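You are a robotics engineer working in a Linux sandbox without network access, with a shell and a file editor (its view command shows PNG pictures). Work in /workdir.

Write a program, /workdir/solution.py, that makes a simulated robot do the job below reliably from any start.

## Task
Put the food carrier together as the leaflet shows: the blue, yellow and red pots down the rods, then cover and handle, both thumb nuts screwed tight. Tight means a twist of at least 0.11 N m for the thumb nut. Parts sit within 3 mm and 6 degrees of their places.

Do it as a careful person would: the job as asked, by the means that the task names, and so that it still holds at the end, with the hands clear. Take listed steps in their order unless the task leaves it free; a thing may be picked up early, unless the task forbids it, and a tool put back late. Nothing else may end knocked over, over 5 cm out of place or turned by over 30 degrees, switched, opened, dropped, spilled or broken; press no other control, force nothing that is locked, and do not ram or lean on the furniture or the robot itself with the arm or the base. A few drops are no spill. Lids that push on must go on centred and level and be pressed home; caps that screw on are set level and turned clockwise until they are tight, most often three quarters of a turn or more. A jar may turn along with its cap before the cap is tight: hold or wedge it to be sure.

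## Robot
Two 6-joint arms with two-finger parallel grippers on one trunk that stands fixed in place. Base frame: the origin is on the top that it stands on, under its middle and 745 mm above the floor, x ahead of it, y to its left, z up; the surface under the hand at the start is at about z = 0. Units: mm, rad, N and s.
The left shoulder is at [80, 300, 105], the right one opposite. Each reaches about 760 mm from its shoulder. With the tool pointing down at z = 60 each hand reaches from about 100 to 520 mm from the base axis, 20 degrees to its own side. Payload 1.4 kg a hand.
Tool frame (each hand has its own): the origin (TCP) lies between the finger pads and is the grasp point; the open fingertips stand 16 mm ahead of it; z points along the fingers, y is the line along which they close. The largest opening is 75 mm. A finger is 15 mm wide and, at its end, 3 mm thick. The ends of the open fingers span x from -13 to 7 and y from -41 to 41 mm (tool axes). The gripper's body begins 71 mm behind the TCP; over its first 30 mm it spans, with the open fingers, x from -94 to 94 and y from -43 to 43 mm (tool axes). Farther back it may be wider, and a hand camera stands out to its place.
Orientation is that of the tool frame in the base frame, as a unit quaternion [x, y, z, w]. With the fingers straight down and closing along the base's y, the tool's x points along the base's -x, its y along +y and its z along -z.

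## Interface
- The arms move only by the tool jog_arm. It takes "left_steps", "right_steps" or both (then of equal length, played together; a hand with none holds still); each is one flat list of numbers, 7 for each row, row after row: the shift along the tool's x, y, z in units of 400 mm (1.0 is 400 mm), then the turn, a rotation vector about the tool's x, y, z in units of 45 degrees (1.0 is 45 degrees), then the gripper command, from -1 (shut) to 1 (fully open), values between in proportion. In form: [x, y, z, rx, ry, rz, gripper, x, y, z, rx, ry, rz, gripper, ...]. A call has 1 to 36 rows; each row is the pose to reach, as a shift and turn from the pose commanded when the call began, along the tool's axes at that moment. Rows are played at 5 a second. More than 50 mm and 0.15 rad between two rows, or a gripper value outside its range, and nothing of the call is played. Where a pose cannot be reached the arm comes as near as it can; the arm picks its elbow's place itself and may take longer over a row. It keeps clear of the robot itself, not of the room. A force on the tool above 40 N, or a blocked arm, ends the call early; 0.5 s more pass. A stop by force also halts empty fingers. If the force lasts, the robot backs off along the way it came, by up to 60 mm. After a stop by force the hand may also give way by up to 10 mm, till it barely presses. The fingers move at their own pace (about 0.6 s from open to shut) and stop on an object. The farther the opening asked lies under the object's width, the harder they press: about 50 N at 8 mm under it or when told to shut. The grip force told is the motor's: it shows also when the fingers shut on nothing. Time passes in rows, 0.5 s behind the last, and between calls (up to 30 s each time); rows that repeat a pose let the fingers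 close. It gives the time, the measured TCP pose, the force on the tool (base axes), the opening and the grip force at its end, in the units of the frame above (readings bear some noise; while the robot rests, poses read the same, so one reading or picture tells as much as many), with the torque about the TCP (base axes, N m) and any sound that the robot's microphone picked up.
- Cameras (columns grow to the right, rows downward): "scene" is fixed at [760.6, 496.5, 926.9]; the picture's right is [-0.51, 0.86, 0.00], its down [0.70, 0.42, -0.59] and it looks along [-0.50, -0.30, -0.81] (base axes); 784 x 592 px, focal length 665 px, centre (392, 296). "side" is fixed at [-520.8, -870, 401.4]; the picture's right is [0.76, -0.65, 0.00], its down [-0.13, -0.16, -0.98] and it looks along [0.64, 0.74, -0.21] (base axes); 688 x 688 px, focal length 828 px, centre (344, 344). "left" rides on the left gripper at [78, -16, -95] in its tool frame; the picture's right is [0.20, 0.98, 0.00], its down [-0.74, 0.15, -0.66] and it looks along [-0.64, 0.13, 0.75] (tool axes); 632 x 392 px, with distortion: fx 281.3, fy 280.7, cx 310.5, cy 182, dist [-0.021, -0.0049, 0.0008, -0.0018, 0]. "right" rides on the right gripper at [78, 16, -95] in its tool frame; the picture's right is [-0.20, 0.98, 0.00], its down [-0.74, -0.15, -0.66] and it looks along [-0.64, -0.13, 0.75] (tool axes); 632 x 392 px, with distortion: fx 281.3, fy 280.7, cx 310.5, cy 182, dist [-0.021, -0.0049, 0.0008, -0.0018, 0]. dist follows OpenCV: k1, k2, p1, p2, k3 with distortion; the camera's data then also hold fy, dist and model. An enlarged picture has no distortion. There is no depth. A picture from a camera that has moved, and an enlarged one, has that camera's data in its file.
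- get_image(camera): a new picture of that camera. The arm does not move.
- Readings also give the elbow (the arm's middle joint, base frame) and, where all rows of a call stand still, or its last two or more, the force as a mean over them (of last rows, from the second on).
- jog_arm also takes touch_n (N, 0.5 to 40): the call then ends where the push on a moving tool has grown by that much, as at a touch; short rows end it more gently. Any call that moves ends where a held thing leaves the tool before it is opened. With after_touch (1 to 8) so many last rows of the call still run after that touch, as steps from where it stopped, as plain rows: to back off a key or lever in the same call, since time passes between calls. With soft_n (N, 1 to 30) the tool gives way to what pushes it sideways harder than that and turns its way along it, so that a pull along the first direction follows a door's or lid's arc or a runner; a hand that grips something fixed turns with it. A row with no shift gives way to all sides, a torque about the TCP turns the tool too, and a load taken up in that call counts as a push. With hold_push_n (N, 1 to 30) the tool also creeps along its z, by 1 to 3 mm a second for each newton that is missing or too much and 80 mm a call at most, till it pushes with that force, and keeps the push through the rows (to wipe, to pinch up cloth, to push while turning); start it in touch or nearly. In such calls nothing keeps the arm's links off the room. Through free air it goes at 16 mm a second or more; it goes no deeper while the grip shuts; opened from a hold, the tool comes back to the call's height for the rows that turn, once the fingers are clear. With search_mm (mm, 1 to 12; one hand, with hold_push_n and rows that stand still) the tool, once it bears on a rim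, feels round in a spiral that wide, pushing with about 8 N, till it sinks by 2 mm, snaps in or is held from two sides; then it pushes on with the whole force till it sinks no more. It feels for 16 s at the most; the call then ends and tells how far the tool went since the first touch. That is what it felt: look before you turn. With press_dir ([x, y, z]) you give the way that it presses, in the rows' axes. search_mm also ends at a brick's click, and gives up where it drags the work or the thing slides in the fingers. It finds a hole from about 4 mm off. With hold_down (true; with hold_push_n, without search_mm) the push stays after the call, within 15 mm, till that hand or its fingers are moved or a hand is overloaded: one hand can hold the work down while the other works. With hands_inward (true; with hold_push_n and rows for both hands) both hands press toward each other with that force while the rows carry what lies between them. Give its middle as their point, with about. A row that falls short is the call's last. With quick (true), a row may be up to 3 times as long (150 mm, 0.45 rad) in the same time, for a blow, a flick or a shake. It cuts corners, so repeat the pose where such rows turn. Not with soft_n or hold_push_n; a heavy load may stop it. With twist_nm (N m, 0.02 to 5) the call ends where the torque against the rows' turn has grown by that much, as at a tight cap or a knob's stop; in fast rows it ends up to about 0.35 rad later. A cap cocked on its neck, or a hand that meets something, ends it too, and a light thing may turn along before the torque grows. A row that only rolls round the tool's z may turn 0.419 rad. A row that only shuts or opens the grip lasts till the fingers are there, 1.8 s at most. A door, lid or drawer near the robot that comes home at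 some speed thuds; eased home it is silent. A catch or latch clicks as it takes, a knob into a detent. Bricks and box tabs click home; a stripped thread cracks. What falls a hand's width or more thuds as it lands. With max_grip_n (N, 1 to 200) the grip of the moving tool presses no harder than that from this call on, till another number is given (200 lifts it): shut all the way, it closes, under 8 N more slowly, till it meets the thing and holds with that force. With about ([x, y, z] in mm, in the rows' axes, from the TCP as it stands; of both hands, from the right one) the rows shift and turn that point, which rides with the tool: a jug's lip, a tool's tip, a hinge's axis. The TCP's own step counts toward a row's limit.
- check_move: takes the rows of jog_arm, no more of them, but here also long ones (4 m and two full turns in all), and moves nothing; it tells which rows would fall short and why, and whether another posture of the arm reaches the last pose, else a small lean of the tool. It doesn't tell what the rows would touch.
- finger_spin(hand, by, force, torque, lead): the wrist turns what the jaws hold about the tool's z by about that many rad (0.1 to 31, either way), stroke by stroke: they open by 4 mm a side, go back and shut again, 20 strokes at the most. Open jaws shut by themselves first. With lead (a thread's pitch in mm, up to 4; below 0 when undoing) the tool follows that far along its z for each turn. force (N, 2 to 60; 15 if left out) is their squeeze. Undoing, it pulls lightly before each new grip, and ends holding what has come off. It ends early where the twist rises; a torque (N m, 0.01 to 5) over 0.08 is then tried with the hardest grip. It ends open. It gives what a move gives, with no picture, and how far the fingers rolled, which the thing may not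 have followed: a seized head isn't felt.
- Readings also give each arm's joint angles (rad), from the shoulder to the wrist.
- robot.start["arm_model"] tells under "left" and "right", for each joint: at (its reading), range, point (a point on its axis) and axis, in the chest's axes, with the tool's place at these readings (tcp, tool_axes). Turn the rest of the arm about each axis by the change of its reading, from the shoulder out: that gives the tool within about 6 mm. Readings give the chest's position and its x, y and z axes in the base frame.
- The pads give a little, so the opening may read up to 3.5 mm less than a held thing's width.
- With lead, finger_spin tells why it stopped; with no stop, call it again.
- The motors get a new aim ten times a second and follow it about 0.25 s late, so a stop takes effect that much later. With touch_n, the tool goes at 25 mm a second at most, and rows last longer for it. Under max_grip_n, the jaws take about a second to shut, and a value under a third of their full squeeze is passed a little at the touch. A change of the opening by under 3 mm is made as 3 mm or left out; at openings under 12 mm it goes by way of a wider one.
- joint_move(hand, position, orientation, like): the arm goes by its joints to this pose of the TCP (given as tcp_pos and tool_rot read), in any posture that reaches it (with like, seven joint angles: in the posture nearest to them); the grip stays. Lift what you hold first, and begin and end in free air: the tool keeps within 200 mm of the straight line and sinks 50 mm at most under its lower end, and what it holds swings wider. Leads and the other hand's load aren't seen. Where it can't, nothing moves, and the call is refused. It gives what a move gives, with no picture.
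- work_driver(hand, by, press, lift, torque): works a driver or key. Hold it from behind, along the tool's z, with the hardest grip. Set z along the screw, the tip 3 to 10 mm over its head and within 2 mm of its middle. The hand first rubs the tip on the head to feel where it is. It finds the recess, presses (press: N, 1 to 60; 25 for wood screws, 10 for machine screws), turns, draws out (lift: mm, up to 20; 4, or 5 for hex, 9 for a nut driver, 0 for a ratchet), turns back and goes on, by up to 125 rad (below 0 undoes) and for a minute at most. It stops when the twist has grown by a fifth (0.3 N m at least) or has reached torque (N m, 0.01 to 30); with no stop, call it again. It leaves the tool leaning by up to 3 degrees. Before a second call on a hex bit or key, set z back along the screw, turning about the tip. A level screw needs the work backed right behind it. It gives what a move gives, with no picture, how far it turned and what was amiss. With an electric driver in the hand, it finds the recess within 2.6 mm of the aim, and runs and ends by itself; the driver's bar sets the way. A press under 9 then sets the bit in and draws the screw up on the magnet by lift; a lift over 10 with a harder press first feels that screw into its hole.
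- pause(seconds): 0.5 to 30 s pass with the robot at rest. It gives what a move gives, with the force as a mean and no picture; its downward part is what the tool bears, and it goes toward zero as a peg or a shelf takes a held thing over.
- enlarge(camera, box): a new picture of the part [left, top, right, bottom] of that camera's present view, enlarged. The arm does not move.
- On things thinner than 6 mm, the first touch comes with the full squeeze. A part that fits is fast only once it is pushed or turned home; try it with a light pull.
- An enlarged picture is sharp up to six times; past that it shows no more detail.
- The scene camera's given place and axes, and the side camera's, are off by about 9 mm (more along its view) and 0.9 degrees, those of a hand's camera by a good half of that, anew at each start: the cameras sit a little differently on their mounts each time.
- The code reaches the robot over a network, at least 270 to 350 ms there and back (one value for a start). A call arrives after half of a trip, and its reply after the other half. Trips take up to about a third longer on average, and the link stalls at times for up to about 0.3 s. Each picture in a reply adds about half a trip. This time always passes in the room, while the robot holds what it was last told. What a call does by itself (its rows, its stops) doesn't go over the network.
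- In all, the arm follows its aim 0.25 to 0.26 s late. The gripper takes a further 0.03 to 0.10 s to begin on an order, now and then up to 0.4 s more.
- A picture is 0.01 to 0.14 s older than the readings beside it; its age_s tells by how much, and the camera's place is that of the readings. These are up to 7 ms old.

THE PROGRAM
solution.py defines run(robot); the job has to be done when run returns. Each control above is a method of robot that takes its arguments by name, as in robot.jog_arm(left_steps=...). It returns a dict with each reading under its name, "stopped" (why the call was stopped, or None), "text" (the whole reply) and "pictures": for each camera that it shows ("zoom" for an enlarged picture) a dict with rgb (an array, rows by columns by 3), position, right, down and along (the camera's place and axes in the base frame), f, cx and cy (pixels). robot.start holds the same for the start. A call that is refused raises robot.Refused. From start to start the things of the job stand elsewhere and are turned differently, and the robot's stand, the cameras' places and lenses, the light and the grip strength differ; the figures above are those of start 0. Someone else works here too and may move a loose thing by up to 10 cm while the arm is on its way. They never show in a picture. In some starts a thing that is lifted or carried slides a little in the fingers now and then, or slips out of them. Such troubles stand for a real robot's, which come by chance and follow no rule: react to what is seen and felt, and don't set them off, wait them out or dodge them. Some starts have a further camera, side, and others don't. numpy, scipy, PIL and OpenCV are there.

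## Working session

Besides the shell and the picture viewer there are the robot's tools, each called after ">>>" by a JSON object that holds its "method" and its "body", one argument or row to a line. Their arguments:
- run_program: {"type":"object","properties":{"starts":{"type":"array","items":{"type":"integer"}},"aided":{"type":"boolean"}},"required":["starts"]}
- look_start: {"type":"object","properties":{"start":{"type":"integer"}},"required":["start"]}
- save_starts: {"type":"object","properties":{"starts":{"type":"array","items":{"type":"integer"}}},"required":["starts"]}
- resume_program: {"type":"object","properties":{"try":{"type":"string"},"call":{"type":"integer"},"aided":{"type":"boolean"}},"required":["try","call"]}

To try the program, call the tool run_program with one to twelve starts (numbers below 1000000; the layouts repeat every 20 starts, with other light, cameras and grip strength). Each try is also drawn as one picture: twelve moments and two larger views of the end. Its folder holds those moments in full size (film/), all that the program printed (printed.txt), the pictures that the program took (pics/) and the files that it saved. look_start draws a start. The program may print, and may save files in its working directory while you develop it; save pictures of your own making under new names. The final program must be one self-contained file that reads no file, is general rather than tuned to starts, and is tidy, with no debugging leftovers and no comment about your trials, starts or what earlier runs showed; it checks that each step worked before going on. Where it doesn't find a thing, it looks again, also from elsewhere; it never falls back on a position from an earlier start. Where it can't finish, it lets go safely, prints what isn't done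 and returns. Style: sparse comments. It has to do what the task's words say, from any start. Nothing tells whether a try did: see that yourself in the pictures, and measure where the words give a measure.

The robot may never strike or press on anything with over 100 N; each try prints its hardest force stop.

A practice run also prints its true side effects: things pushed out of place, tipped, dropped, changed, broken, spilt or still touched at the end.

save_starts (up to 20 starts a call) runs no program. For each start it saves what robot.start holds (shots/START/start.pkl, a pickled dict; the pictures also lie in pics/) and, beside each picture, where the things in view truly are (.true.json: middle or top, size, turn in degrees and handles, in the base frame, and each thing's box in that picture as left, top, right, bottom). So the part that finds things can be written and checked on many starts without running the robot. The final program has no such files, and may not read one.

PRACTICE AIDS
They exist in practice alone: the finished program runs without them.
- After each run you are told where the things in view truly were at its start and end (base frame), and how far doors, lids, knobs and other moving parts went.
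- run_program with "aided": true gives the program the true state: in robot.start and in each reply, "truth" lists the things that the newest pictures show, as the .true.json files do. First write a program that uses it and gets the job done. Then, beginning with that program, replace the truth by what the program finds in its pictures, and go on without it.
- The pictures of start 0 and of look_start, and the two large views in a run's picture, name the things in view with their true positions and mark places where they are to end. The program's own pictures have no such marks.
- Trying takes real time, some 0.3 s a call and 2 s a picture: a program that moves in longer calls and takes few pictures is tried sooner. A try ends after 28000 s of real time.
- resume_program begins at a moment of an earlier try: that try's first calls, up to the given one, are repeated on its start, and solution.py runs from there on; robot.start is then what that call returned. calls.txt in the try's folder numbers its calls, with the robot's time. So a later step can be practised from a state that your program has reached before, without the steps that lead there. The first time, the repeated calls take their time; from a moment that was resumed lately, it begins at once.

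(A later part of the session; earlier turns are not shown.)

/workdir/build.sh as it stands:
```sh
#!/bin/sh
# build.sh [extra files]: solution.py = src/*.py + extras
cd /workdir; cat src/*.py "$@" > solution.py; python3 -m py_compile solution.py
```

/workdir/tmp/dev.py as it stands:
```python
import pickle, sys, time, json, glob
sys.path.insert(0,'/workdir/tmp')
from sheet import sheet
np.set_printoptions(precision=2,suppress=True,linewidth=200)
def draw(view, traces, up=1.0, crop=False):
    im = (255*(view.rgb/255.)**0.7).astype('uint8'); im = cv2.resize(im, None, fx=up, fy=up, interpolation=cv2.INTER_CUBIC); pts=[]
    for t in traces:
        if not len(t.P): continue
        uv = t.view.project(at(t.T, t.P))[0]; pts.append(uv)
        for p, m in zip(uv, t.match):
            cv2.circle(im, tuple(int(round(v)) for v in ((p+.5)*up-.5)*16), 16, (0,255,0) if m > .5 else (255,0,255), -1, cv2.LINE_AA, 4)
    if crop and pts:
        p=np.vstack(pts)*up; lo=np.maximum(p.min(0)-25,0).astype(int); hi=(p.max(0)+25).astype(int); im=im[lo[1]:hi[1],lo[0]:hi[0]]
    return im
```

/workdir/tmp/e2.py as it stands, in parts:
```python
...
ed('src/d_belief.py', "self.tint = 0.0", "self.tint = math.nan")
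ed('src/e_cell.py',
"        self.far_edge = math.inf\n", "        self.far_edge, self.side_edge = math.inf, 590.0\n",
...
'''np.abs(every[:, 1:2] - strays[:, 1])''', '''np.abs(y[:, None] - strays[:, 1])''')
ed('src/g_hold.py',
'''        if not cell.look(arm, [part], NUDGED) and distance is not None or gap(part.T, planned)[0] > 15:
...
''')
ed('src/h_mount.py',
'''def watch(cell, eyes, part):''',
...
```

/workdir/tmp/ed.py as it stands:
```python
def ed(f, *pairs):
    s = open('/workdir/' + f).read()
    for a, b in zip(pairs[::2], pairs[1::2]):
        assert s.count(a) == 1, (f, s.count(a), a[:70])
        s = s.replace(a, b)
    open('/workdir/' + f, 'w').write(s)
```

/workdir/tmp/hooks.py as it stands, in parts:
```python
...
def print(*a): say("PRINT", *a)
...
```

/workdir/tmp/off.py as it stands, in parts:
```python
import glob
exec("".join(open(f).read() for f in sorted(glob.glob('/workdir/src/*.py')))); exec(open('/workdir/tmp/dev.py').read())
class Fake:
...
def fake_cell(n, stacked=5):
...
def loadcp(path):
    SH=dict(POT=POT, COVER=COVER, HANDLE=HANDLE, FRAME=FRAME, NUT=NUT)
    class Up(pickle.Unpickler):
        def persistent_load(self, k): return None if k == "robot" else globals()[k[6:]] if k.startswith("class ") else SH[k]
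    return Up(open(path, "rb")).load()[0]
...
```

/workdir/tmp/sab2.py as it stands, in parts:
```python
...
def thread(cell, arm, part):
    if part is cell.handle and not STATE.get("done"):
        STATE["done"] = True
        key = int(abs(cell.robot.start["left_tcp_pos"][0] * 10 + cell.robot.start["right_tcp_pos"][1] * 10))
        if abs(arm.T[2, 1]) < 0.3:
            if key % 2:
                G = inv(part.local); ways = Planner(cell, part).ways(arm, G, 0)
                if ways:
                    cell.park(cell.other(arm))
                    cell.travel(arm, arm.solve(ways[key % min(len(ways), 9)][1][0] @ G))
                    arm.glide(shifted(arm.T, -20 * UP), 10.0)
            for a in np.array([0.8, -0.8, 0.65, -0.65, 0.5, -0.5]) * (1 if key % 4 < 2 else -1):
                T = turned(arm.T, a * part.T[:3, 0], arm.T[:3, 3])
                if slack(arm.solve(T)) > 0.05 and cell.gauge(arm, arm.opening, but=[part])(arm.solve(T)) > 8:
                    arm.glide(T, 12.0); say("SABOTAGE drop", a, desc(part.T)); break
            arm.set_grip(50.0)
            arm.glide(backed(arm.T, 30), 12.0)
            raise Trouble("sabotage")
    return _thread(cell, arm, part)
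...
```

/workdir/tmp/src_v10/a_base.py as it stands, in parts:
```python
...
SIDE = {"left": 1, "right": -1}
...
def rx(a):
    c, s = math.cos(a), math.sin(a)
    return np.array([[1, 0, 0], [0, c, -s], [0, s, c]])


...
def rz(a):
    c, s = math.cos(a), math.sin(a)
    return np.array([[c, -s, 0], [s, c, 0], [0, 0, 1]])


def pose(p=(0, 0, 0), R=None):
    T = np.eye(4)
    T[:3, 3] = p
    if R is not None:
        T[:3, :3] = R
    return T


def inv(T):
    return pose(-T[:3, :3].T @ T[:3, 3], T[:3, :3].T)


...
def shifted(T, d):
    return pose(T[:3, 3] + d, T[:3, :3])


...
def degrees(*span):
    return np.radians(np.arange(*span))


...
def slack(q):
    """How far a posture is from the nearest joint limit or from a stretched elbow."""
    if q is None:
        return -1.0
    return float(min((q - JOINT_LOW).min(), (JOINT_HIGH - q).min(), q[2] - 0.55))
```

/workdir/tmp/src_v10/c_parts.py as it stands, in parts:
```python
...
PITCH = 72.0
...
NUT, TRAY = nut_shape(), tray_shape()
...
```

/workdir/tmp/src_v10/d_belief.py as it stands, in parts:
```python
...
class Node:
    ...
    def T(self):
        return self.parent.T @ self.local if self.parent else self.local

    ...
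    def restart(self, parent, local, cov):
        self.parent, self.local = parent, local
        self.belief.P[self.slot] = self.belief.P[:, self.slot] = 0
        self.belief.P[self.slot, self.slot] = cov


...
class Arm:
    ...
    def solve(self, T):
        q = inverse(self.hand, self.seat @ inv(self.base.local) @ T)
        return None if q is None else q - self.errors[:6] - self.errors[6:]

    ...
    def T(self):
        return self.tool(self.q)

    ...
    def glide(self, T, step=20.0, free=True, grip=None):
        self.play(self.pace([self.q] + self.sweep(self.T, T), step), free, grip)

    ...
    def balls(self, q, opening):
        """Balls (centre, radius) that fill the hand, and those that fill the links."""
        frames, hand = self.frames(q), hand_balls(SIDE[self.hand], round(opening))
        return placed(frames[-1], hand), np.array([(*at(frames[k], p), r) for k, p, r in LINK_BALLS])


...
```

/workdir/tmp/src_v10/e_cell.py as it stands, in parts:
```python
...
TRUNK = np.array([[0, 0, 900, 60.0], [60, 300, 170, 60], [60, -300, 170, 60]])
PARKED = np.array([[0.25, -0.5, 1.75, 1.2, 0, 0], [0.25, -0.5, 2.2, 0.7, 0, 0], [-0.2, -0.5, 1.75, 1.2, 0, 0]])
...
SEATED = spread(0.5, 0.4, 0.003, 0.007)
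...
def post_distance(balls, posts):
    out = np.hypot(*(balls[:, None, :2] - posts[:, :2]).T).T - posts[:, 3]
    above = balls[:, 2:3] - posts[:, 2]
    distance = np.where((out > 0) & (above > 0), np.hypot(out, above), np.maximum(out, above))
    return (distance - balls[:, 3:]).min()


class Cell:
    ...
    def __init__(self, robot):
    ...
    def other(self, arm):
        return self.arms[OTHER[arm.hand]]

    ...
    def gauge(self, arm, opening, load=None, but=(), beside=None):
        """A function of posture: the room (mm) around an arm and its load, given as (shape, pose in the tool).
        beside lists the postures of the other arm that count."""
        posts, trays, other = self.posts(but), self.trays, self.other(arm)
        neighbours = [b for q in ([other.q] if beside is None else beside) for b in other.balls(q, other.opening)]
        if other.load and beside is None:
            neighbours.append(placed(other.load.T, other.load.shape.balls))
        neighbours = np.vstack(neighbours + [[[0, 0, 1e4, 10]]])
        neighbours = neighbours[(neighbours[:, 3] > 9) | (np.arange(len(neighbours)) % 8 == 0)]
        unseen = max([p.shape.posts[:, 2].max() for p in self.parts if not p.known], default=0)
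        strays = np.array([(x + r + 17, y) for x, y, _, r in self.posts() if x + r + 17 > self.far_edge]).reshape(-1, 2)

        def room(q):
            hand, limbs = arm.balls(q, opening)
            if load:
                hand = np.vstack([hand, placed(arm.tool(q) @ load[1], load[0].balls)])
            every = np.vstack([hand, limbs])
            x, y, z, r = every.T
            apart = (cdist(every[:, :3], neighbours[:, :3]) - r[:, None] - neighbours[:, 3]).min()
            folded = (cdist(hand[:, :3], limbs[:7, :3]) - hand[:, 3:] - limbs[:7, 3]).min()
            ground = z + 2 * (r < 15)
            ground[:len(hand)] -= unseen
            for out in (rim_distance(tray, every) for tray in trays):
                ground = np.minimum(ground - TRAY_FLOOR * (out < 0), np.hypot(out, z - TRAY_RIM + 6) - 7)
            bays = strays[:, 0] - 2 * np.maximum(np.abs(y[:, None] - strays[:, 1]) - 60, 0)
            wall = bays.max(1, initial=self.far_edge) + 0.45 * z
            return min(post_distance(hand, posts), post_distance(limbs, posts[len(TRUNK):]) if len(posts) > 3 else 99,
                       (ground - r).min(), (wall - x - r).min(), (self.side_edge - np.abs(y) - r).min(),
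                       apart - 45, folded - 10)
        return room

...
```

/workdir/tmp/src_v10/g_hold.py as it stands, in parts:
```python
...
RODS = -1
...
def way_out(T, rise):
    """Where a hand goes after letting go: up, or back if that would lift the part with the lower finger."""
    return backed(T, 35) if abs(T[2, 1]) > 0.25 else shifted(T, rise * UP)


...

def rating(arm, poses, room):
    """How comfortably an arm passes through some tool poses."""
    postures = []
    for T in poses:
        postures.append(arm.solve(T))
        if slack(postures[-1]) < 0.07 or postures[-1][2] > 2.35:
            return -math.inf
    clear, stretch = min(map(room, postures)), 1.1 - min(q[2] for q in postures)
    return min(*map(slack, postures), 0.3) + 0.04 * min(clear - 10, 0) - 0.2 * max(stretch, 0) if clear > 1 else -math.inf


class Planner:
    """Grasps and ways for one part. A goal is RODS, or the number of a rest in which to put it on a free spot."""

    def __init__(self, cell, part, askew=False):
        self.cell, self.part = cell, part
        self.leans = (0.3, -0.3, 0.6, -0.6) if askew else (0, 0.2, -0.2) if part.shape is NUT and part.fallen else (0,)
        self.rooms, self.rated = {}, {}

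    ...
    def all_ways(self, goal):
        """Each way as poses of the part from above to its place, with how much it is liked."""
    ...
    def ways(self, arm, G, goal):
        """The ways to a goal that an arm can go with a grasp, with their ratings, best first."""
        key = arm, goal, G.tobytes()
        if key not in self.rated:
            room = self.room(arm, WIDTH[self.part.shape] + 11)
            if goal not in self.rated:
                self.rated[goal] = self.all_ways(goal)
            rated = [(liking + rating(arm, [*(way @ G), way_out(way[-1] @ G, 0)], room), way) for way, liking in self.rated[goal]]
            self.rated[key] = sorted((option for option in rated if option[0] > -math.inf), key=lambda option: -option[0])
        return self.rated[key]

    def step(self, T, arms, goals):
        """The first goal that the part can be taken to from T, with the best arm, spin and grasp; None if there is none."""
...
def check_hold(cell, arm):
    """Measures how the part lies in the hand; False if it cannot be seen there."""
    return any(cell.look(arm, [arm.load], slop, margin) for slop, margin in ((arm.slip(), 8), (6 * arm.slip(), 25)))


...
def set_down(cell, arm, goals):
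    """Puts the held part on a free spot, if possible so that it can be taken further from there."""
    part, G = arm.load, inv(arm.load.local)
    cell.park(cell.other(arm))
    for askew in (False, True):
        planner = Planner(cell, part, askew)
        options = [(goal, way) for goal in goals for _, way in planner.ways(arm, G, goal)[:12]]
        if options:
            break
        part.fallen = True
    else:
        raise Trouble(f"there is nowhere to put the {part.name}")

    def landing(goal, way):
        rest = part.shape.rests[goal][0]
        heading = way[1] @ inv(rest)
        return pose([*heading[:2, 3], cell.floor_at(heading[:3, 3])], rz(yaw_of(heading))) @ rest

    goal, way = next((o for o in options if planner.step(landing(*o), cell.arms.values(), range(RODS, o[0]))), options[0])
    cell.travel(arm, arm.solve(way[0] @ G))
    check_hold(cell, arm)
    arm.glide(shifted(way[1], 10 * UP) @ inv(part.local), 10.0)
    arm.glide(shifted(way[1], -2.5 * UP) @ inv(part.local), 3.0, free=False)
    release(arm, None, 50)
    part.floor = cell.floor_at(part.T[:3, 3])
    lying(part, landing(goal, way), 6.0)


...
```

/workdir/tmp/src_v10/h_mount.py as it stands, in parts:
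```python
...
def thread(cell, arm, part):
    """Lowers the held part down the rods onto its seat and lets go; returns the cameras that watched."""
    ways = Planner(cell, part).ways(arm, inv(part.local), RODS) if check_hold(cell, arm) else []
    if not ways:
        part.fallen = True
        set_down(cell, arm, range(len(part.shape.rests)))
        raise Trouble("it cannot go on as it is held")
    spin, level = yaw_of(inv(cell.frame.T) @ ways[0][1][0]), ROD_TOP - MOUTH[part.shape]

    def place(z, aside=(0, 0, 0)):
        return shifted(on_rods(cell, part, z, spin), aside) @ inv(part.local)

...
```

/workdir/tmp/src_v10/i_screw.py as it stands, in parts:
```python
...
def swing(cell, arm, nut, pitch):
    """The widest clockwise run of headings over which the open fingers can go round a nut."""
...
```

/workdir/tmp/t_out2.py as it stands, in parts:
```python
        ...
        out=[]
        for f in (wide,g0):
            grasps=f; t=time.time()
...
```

```bash
cd /workdir && ls runs/043_start320/*.pkl runs/043_start321/*.pkl runs/043_start325/*.pkl | tr '\n' ' '; sed -n '140,230p' src/c_parts.py; rm -f tmp/a.png; python3 tmp/mont.py tmp/a.png 3 520 $(ls runs/043_start320/film/* | tail -2) $(ls runs/043_start321/film/* | tail -3) $(ls runs/043_start322/film/* | sed -n 7p)
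```

```text
runs/043_start320/cp_blue.pkl runs/043_start320/cp_cover.pkl runs/043_start320/cp_rec229.pkl runs/043_start320/cp_rec263.pkl runs/043_start320/cp_rec321.pkl runs/043_start320/cp_rec359.pkl runs/043_start320/cp_rec365.pkl runs/043_start320/cp_rec372.pkl runs/043_start320/cp_rec377.pkl runs/043_start320/cp_rec385.pkl runs/043_start320/cp_rec391.pkl runs/043_start320/cp_red.pkl runs/043_start320/cp_yellow.pkl runs/043_start321/cp_blue.pkl runs/043_start321/cp_cover.pkl runs/043_start321/cp_rec251.pkl runs/043_start321/cp_rec284.pkl runs/043_start321/cp_rec290.pkl runs/043_start321/cp_rec294.pkl runs/043_start321/cp_rec300.pkl runs/043_start321/cp_rec305.pkl runs/043_start321/cp_rec311.pkl runs/043_start321/cp_rec316.pkl runs/043_start321/cp_rec320.pkl runs/043_start321/cp_rec34.pkl runs/043_start321/cp_red.pkl runs/043_start321/cp_yellow.pkl runs/043_start325/cp_blue.pkl runs/043_start325/cp_cover.pkl runs/043_start325/cp_handle.pkl runs/043_start325/cp_rec254.pkl runs/043_start325/cp_rec296.pkl runs/043_start325/cp_red.pkl runs/043_start325/cp_yellow.pkl         s.solids += [planes - np.outer(planes[:, 2], [0, 0, 0, part.seat]) for planes in part.shape.solids]
        s.lugs = min(s.lugs, part.shape.lugs)
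    return s


def fingertip_shape(opening):
    """The open fingers as the hand's own camera sees them, in the tool frame."""
    back = ((12, 2.85), (5, 4.1), (-3, 5.55), (-10, 6.8), (-15, 8.4), (-20, 10.55), (-26, 13.1))
    far = ((12, -7.3), (5, -13.6), (0, -17.7), (-10, -24.5), (-22, -32.9))
    s = Shape()
    for k in (1, -1):
        y = k * opening / 2
        for (z0, t0), (z1, t1) in zip(back, back[1:]):
            s.line((7.25, y + k * t0, z0), (7.25, y + k * t1, z1), 5, 1.0, DARK, inward=(0, -k, 0))
        for (z0, x0), (z1, x1) in zip(far, far[1:]):
            s.line((x0, y, z0), (x1, y, z1), 6, 1.0, DARK, inward=(0, k, 0))
        s.line((7, y + k * 0.5, 15.3), (7, y + k * 2, 15.3), 3, 3.0, DARK, inward=(0, 0, -1))
        s.solid([(x, y + k * t, z) for z, end, thick in ((12, -3, 1.5), (0, -12, 3.5), (-26, -30, 9))
                 for x in (end, 4.5) for t in (0.6, thick)], -0.5)
    return s


# Sections of a finger: z, x of its far edge, thickness. Its near edge is at x = 8.
FINGER = np.array([(16, -6, 2.5), (0, -22, 5.5), (-12, -35, 8), (-25, -50, 13), (-50, -90, 21), (-62, -97, 24)])


@functools.lru_cache(maxsize=None)
def hand_solids(side, opening):
    fingers = [[(x, k * (opening / 2 + y), z) for z, far, thick in part for x in (far, 8) for y in (0, thick)]
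               for k in (1, -1) for part in (FINGER[:3], FINGER[2:])]
    body = [brick((-94, 10), (-45, 45), (-100, -60)), drum(-44, 36, -200, -100)]
    camera = [brick((10, 92), (-16 * side - 12, -16 * side + 12), (-116, -92))]
    return [hull(points, 1.0) for points in fingers + body + camera]


@functools.lru_cache(maxsize=None)
def hand_balls(side, opening):
    balls = []
    for z in (14.5, 11, 6, 0, -7, -15, -24, -34, -45, -55):
        far, thick = (np.interp(-z, -FINGER[:, 0], FINGER[:, k]) for k in (1, 2))
        r = thick / 2
        for x in np.linspace(far + r, 8 - r, 4):
            balls += [(x, k * (opening / 2 + r), z, r) for k in (1, -1)]
    balls += [(-44 + x, y, -84, 20) for x, y, _ in drum(0, 32, 0, 0, 10)[::2]]
    balls += [(-44, 0, -120, 40), (-44, 0, -166, 45)]
    balls += [(x, -16 * side * x / 80, -102, r) for x, r in ((20, 16), (42, 16), (62, 16), (80, 22))]
    return np.array(balls, float)


# Balls along the upper arm, the forearm and the wrist, each with the index of its link.
LINK_BALLS = ([(1, (0, 0, z), 45) for z in range(0, 265, 44)]
              + [(2, (-60, 0, z), 42) for z in range(45, 246, 40)] + [(3, (0, 0, 40), 42)])
LINK_SOLIDS = [(1, hull(drum(0, 42, -30, 295))), (2, hull(drum(-60, 40, 10, 275))), (3, hull(drum(0, 42, 0, 105)))]
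```

View /workdir/tmp/a.png

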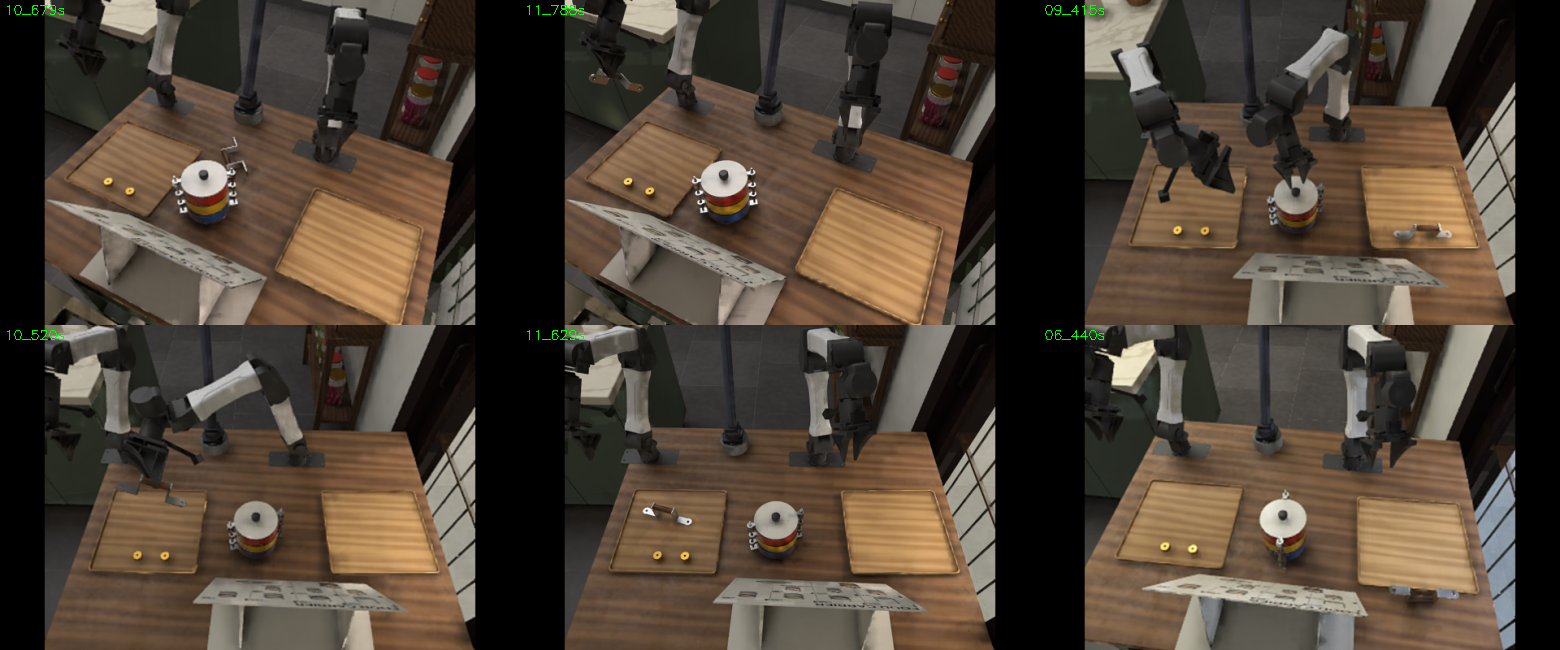

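```bash
cd /workdir && cat > tmp/t_dead.py <<'E'
exec(open('/workdir/tmp/off.py').read())
for f in ('320/cp_rec359','320/cp_rec365','320/cp_rec377','321/cp_rec284','321/cp_rec290','321/cp_rec300','321/cp_rec311'):
    cell=loadcp('runs/043_start'+f+'.pkl'); L,R=cell.arms['left'],cell.arms['right']
    print(f,'L',L.q,'R',R.q)
    bl,br=[np.vstack(a.balls(a.q,a.opening)) for a in (L,R)]
    D=cdist(bl[:,:3],br[:,:3])-bl[:,3:]-br[:,3]; i,j=np.unravel_index(D.argmin(),D.shape)
    print('   apart %.0f'%D.min(),bl[i],br[j],[ (a.hand,'pole hand %.0f limbs %.0f'%tuple(post_distance(b,TRUNK[:1]) for b in a.balls(a.q,a.opening)),'bases %.0f'%post_distance(a.balls(a.q,a.opening)[0],TRUNK[1:])) for a in (L,R)])
# why the held handle could not go on
cell=loadcp('runs/043_start320/cp_rec359.pkl'); h=cell.handle; arm=h.parent; G=inv(h.local); pl=Planner(cell,h); room=pl.room(arm,27.6)
for way,l in pl.all_ways(RODS):
    qs=[arm.solve(T) for T in [*(way@G),way_out(way[-1]@G,0)]]
    print([None if q is None else "%.2f %.2f %.1f"%(slack(q),q[2],room(q)) for q in qs])
for s,cp in ((321,251),(325,254)):
    cell=loadcp(f'runs/043_start{s}/cp_rec{cp}.pkl'); h=cell.handle; h.known=True
    h.local={321:pose([469.4,540.7,17.3],rz(math.radians(-89))@rx(math.radians(91.3))),325:pose([451.5,471.9,17.2],rz(math.radians(87))@rx(math.radians(79.3)))}[s]
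    pl=Planner(cell,h); st=pl.step(h.T,[cell.arms['left']],range(RODS,2)); arm,G=st[1],st[3]; room=pl.room(arm,27.6)
    way=pl.ways(arm,G,st[0])[0][1]
    qs=[arm.solve(T) for T in [*(way@G),way_out(way[-1]@G,0)]]
    print(s,st[0],["%.3f %.2f %.1f"%(slack(q),q[2],room(q)) for q in qs])
E
python3 tmp/t_dead.py
```

```text
320/cp_rec359 L [ 0.27 -0.51  1.6   1.35  0.03  0.01] R [ 1.53  0.78  1.44  0.72  1.39 -0.2 ]
   apart 69 [ 51.55 297.92 143.18  45.  ] [ 84.2  144.34 117.02  45.  ] [('left', 'pole hand 246 limbs 171', 'bases 126'), ('right', 'pole hand 62 limbs -26', 'bases 53')]
320/cp_rec365 L [ 0.27 -0.49  1.51  1.44  0.02  0.01] R [ 1.53  0.77  1.45  0.7   1.39 -0.21]
   apart 70 [ 52.43 298.15 143.68  45.  ] [ 84.46 144.21 116.72  45.  ] [('left', 'pole hand 240 limbs 171', 'bases 141'), ('right', 'pole hand 62 limbs -26', 'bases 53')]
320/cp_rec377 L [ 0.26 -0.41  1.35  1.49  0.    0.  ] R [ 1.53  0.78  1.44  0.71  1.39 -0.2 ]
   apart 69 [ 72.68 303.26 104.96  45.  ] [ 84.59 145.11 116.87  45.  ] [('left', 'pole hand 245 limbs 174', 'bases 164'), ('right', 'pole hand 63 limbs -26', 'bases 52')]
321/cp_rec284 L [-1.57  0.76  1.72 -0.3  -1.28  0.97] R [-0.26 -0.51  1.59  1.36 -0.   -0.  ]
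   apart 50 [ 137.41 -207.91   81.04   20.  ] [  76.03 -301.76  104.97   45.  ] [('left', 'pole hand 65 limbs -38', 'bases 39'), ('right', 'pole hand 248 limbs 169', 'bases 128')]
321/cp_rec290 L [-1.63  0.71  1.72 -0.16 -1.34  0.85] R [-0.24 -0.49  1.41  1.52  0.01  0.01]
   apart 42 [ 108.98 -200.31   95.13   20.  ] [  76.09 -301.53  104.97   45.  ] [('left', 'pole hand 49 limbs -56', 'bases 31'), ('right', 'pole hand 231 limbs 171', 'bases 157')]
321/cp_rec300 L [-1.73  0.61  1.64  0.26 -1.42  0.62] R [-0.24 -0.49  1.41  1.52  0.01  0.01]
   apart 45 [  66.08 -187.09  140.68   20.  ] [  55.49 -296.52  143.52   45.  ] [('left', 'pole hand 9 limbs -88', 'bases 33'), ('right', 'pole hand 231 limbs 171', 'bases 157')]
321/cp_rec311 L [-1.8   0.61  1.43  0.8  -1.47  0.31] R [-0.24 -0.49  1.41  1.52  0.01  0.01]
   apart 48 [  37.44 -178.76  179.38   20.  ] [  34.94 -291.53  182.11   45.  ] [('left', 'pole hand -19 limbs -95', 'bases 38'), ('right', 'pole hand 231 limbs 171', 'bases 157')]
['0.57 2.14 46.4', '0.57 2.17 35.2', '0.58 2.19 24.1', '0.58 2.22 12.9', '0.59 2.32 29.0']
[None, None, None, None, None]
321 -1 ['0.330 2.26 46.3', '0.330 2.29 35.1', '0.330 2.32 23.9', '0.329 2.35 12.7', '0.235 2.31 28.4']
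325 -1 ['0.276 2.25 44.9', '0.276 2.28 33.9', '0.276 2.30 22.7', '0.276 2.33 11.5', '0.179 2.30 25.7']
```

```bash
cd /workdir && cat > tmp/t_norm.py <<'E'
import glob,sys
src=sys.argv[1]
exec(open('/workdir/tmp/off.py').read().replace("/workdir/src/*.py",f"/workdir/{src}/*.py"))
for n in range(20):
    out=[]
    for k in range(5):
        cell=fake_cell(n,k); p=[*cell.pots,cell.cover,cell.handle][k]
        for a in cell.arms.values(): a.q=PARKED[0]*[SIDE[a.hand],1,1,1,1,1]
        s=Planner(cell,p).step(p.T,cell.arms.values(),[RODS])
        out.append(s and "%s%.2f"%(s[1].hand[0],s[3][:3].sum()+s[2]))
    cell=fake_cell(n,5)
    for a in cell.arms.values(): a.q=PARKED[0]*[SIDE[a.hand],1,1,1,1,1]
    for p in cell.nuts:
        s=Planner(cell,p).step(p.T,cell.arms.values(),[RODS])
        out.append(s and "%s%.2f"%(s[1].hand[0],s[3][:3].sum()+s[2]))
        p.restart(cell.frame,pose([p.end*PITCH,0,p.seat]),SEATED)
    for p in cell.nuts:
        o=[(arm,pitch,swing(cell,arm,p,pitch)) for arm in cell.arms.values() for pitch in degrees(15,51,5)]
        a,pi,sw=max(o,key=lambda o:min(len(o[2]),26)-8*o[1]); out.append("%s%.0f/%d"%(a.hand[0],math.degrees(pi),len(sw)))
    print(n,*out,flush=True)
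E
python3 - <<'E'
import sys; sys.path.insert(0,'tmp')
from ed import ed
ed('src/e_cell.py',
'''        posts, trays, other = self.posts(but), self.trays, self.other(arm)
''',
'''        trays, other = self.trays, self.other(arm)
        posts = np.vstack([self.posts(but), [*other.seat[:2, 3], 170, 140]])
''',
'''            return min(post_distance(hand, posts), post_distance(limbs, posts[len(TRUNK):]) if len(posts) > 3 else 99,
                       (ground - r).min(), (wall - x - r).min(), (self.side_edge - np.abs(y) - r).min(),
                       apart - 45, folded - 10)
''',
'''            return min(post_distance(hand, posts), post_distance(limbs, posts[len(TRUNK):]), (ground - r).min(),
                       (wall - x - r).min(), (self.side_edge - np.abs(y) - r).min(), apart - 45, folded - 10)
''')
ed('src/g_hold.py',
'''def rating(arm, poses, room):''','''def rating(arm, poses, room, leeway=0.0):''',
'''        if slack(postures[-1]) < 0.07 or postures[-1][2] > 2.35:''',
'''        if slack(postures[-1]) < 0.07 - leeway / 2 or postures[-1][2] > 2.35 + leeway:''',
'''    def __init__(self, cell, part, askew=False):
        self.cell, self.part = cell, part
        self.leans = (0.3, -0.3, 0.6, -0.6) if askew else (0, 0.2, -0.2) if part.shape is NUT and part.fallen else (0,)
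''',
'''    def __init__(self, cell, part, last_resort=False):
        self.cell, self.part, self.leeway = cell, part, 0.08 * last_resort
        self.leans = (0.3, -0.3, 0.6, -0.6) if last_resort else (0, 0.2, -0.2) if part.shape is NUT and part.fallen else (0,)
''',
'''            rated = [(liking + rating(arm, [*(way @ G), way_out(way[-1] @ G, 0)], room), way) for way, liking in self.rated[goal]]
''',
'''            rated = [(liking + rating(arm, [*(way @ G), way_out(way[-1] @ G, 0)], room, self.leeway), way)
                     for way, liking in self.rated[goal]]
''',
'''    for askew in (False, True):
        planner = Planner(cell, part, askew)
''',
'''    for last_resort in (False, True):
        planner = Planner(cell, part, last_resort)
''')
ed('src/h_mount.py',
'''    ways = Planner(cell, part).ways(arm, inv(part.local), RODS) if check_hold(cell, arm) else []
''',
'''    ways = check_hold(cell, arm) and (Planner(cell, part).ways(arm, inv(part.local), RODS)
                                      or Planner(cell, part, last_resort=True).ways(arm, inv(part.local), RODS))
''')
E
(OMP_NUM_THREADS=1 timeout 550 python3 tmp/t_norm.py tmp/src_v9 > tmp/n_old.txt 2>&1 &  OMP_NUM_THREADS=1 timeout 550 python3 tmp/t_norm.py src > tmp/n_new.txt 2>&1; wait); cat tmp/n_new.txt; diff tmp/n_old.txt tmp/n_new.txt
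```

```text
0 l92.20 l101.93 l92.20 r27.04 l48.71 l16.08 r11.11 l30/27 r45/16
1 l89.59 l80.30 l79.68 l25.19 l48.18 r10.59 l16.08 r50/20 l40/23
2 l93.06 l102.14 l93.06 r20.43 l49.01 r17.84 None l30/26 l25/9
3 l119.08 l67.14 l53.00 None l49.88 l15.82 r13.13 l35/16 r50/23
4 l115.75 l67.14 l116.93 l27.04 l49.24 r12.87 l16.08 r50/25 l40/14
5 l92.20 l110.41 l96.20 r20.43 l49.01 l15.82 r13.23 l25/8 l35/25
6 r90.45 l102.14 l66.57 r27.04 l48.18 l17.32 r18.99 l30/22 r40/23
7 r89.59 l91.81 l49.08 r27.04 l48.18 r18.99 None r45/24 l40/22
8 r91.33 l102.14 l79.68 r27.04 l48.18 r14.53 r11.11 r40/24 l35/22
9 l91.33 l101.93 l96.20 r26.05 l48.72 r15.82 r13.23 l30/27 r45/16
10 l93.06 l102.07 l93.06 r20.43 l48.71 r11.11 r11.11 l25/9 l30/27
11 l79.23 l102.07 l91.59 None l48.18 l15.82 r11.11 l35/23 r50/18
12 r89.59 l66.90 l66.90 None l50.77 r17.32 None r50/25 l40/18
13 l78.29 l79.96 l79.68 None l48.18 r17.32 None r50/23 l30/20
14 r89.59 l80.16 l36.75 None l50.77 r18.99 None r45/25 l30/17
15 l90.45 l102.07 l79.68 r26.65 l48.44 r15.82 r13.23 l35/26 r40/20
16 l89.59 l102.14 l79.68 None l48.18 r11.11 None r50/21 l35/22
17 r100.16 l79.96 l66.90 None l50.78 l15.82 r13.13 l40/19 r50/23
18 l90.45 l102.07 l91.59 r26.05 l48.44 r12.08 None r45/21 l30/23
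19 r89.59 l67.14 l53.00 None l49.88 l15.82 r13.23 l30/15 r45/25
13c13
< 12 r89.59 l66.90 l66.90 None l50.48 r17.32 None r50/25 l40/18
---
> 12 r89.59 l66.90 l66.90 None l50.77 r17.32 None r50/25 l40/18
```

```bash
cd /workdir && sed -i 's/for f in (wide,g0):/for f in (g0,g0):/' tmp/t_out2.py; for k in 1 2; do OMP_NUM_THREADS=1 timeout 500 python3 tmp/t_out2.py $k > tmp/t_out_$k.txt 2>&1 & done; wait; cat tmp/t_out_[12].txt
```

```text
6 [459. 254.] -180 carrier [367.  98.] dist 221 [(None, 0.1), (None, 0.1)]
{(-1, -1): 40, (0, 0): 10, (None, None): 1, (1, 1): 5}
10 [269.  68.] 106 carrier [390.  73.] dist 78 [(None, 0.2), (None, 0.2)]
10 [358. 245.] 177 carrier [390.  73.] dist 219 [(None, 0.1), (None, 0.1)]
8 [289. 196.] -18 carrier [375.  75.] dist 127 [(None, 0.2), (None, 0.2)]
1 [475. 253.] -27 carrier [389. 165.] dist 82 [(None, 0.1), (None, 0.1)]
{(1, 1): 9, (-1, -1): 28, (0, 0): 15, (None, None): 4}
```

```bash
cd /workdir && cat > tmp/t_hand.py <<'E'
import glob,sys
src=sys.argv[1]
exec(open('/workdir/tmp/off.py').read().replace("/workdir/src/*.py",f"/workdir/{src}/*.py"))
for n,k in [(3,3),(11,3),(12,3),(13,3),(14,3),(16,3),(17,3),(19,3),(2,6),(7,6),(12,6),(13,6),(14,6),(16,6),(18,6)]:
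    cell=fake_cell(n,min(k,5)); p=[*cell.pots,cell.cover,cell.handle,*cell.nuts][k]
    if k==6: cell.nuts[0].restart(cell.frame,pose([PITCH,0,p.seat]),SEATED)
    for a in cell.arms.values(): a.q=PARKED[0]*[SIDE[a.hand],1,1,1,1,1]
    s=Planner(cell,p).step(p.T,cell.arms.values(),range(RODS,len(p.shape.rests)))
    pl=Planner(cell,p); opts=[(g,w) for g in range(len(p.shape.rests)) for _,w in pl.ways(s[1],s[3],g)[:12]]
    for i,(g,w) in enumerate(opts):
        s2=pl.step(w[1],cell.arms.values(),range(RODS,g))
        if s2: print(n,k,s[0],s[1].hand,i,w[1][:2,3],s2[0],s2[1].hand,"%.2f"%(s2[3][:3].sum()+s2[2]),flush=True); break
    else: print(n,k,'FAIL')
E
(OMP_NUM_THREADS=1 timeout 550 python3 tmp/t_hand.py tmp/src_v9 > tmp/n_old.txt 2>&1 &  OMP_NUM_THREADS=1 timeout 550 python3 tmp/t_hand.py src > tmp/n_new.txt 2>&1; wait); cat tmp/n_new.txt; diff tmp/n_old.txt tmp/n_new.txt
python3 - <<'E'
import sys; sys.path.insert(0,'tmp')
from ed import ed
ed('tmp/sab2.py','''            if key % 2:
''','''            arm.glide(shifted(arm.T, [-35.0 * (key % 3), 0, 0]), 12.0)
            if key % 2:
''','''np.array([0.8, -0.8, 0.65, -0.65, 0.5, -0.5])''','''np.array([1.0, -1.0, 0.85, -0.85, 0.65, -0.65])''','if abs(arm.T[2, 1]) < 0.3:','if True:')
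E
rm -rf tmp/src_v11; cp -r src tmp/src_v11
```

```text
3 3 0 right 0 [260.  40.] -1 left 26.15
11 3 0 right 0 [260.  40.] -1 left 23.68
12 3 0 right 0 [260.  40.] -1 left 26.36
13 3 0 right 0 [260.  40.] -1 left 26.36
14 3 0 right 0 [260.  40.] -1 left 26.15
16 3 0 right 0 [260.  40.] -1 left 26.15
17 3 0 right 0 [260.  40.] -1 left 26.36
19 3 0 right 0 [260.  40.] -1 left 26.36
2 6 0 right 0 [260.  20.] -1 left 19.25
7 6 0 right 0 [260.   0.] -1 left 16.90
12 6 0 right 0 [260.   0.] -1 left 15.22
13 6 0 right 0 [260.   0.] -1 left 16.90
14 6 0 right 0 [260.   0.] -1 left 16.90
16 6 0 right 0 [260.   0.] -1 left 17.94
18 6 0 right 0 [260.   0.] -1 left 17.94
```

```bash
cd /workdir && ./build.sh tmp/hooks.py tmp/sab2.py; python3 -c "exec(open('solution.py').read())"; rm -f log.txt
```

```text
(no output)
```

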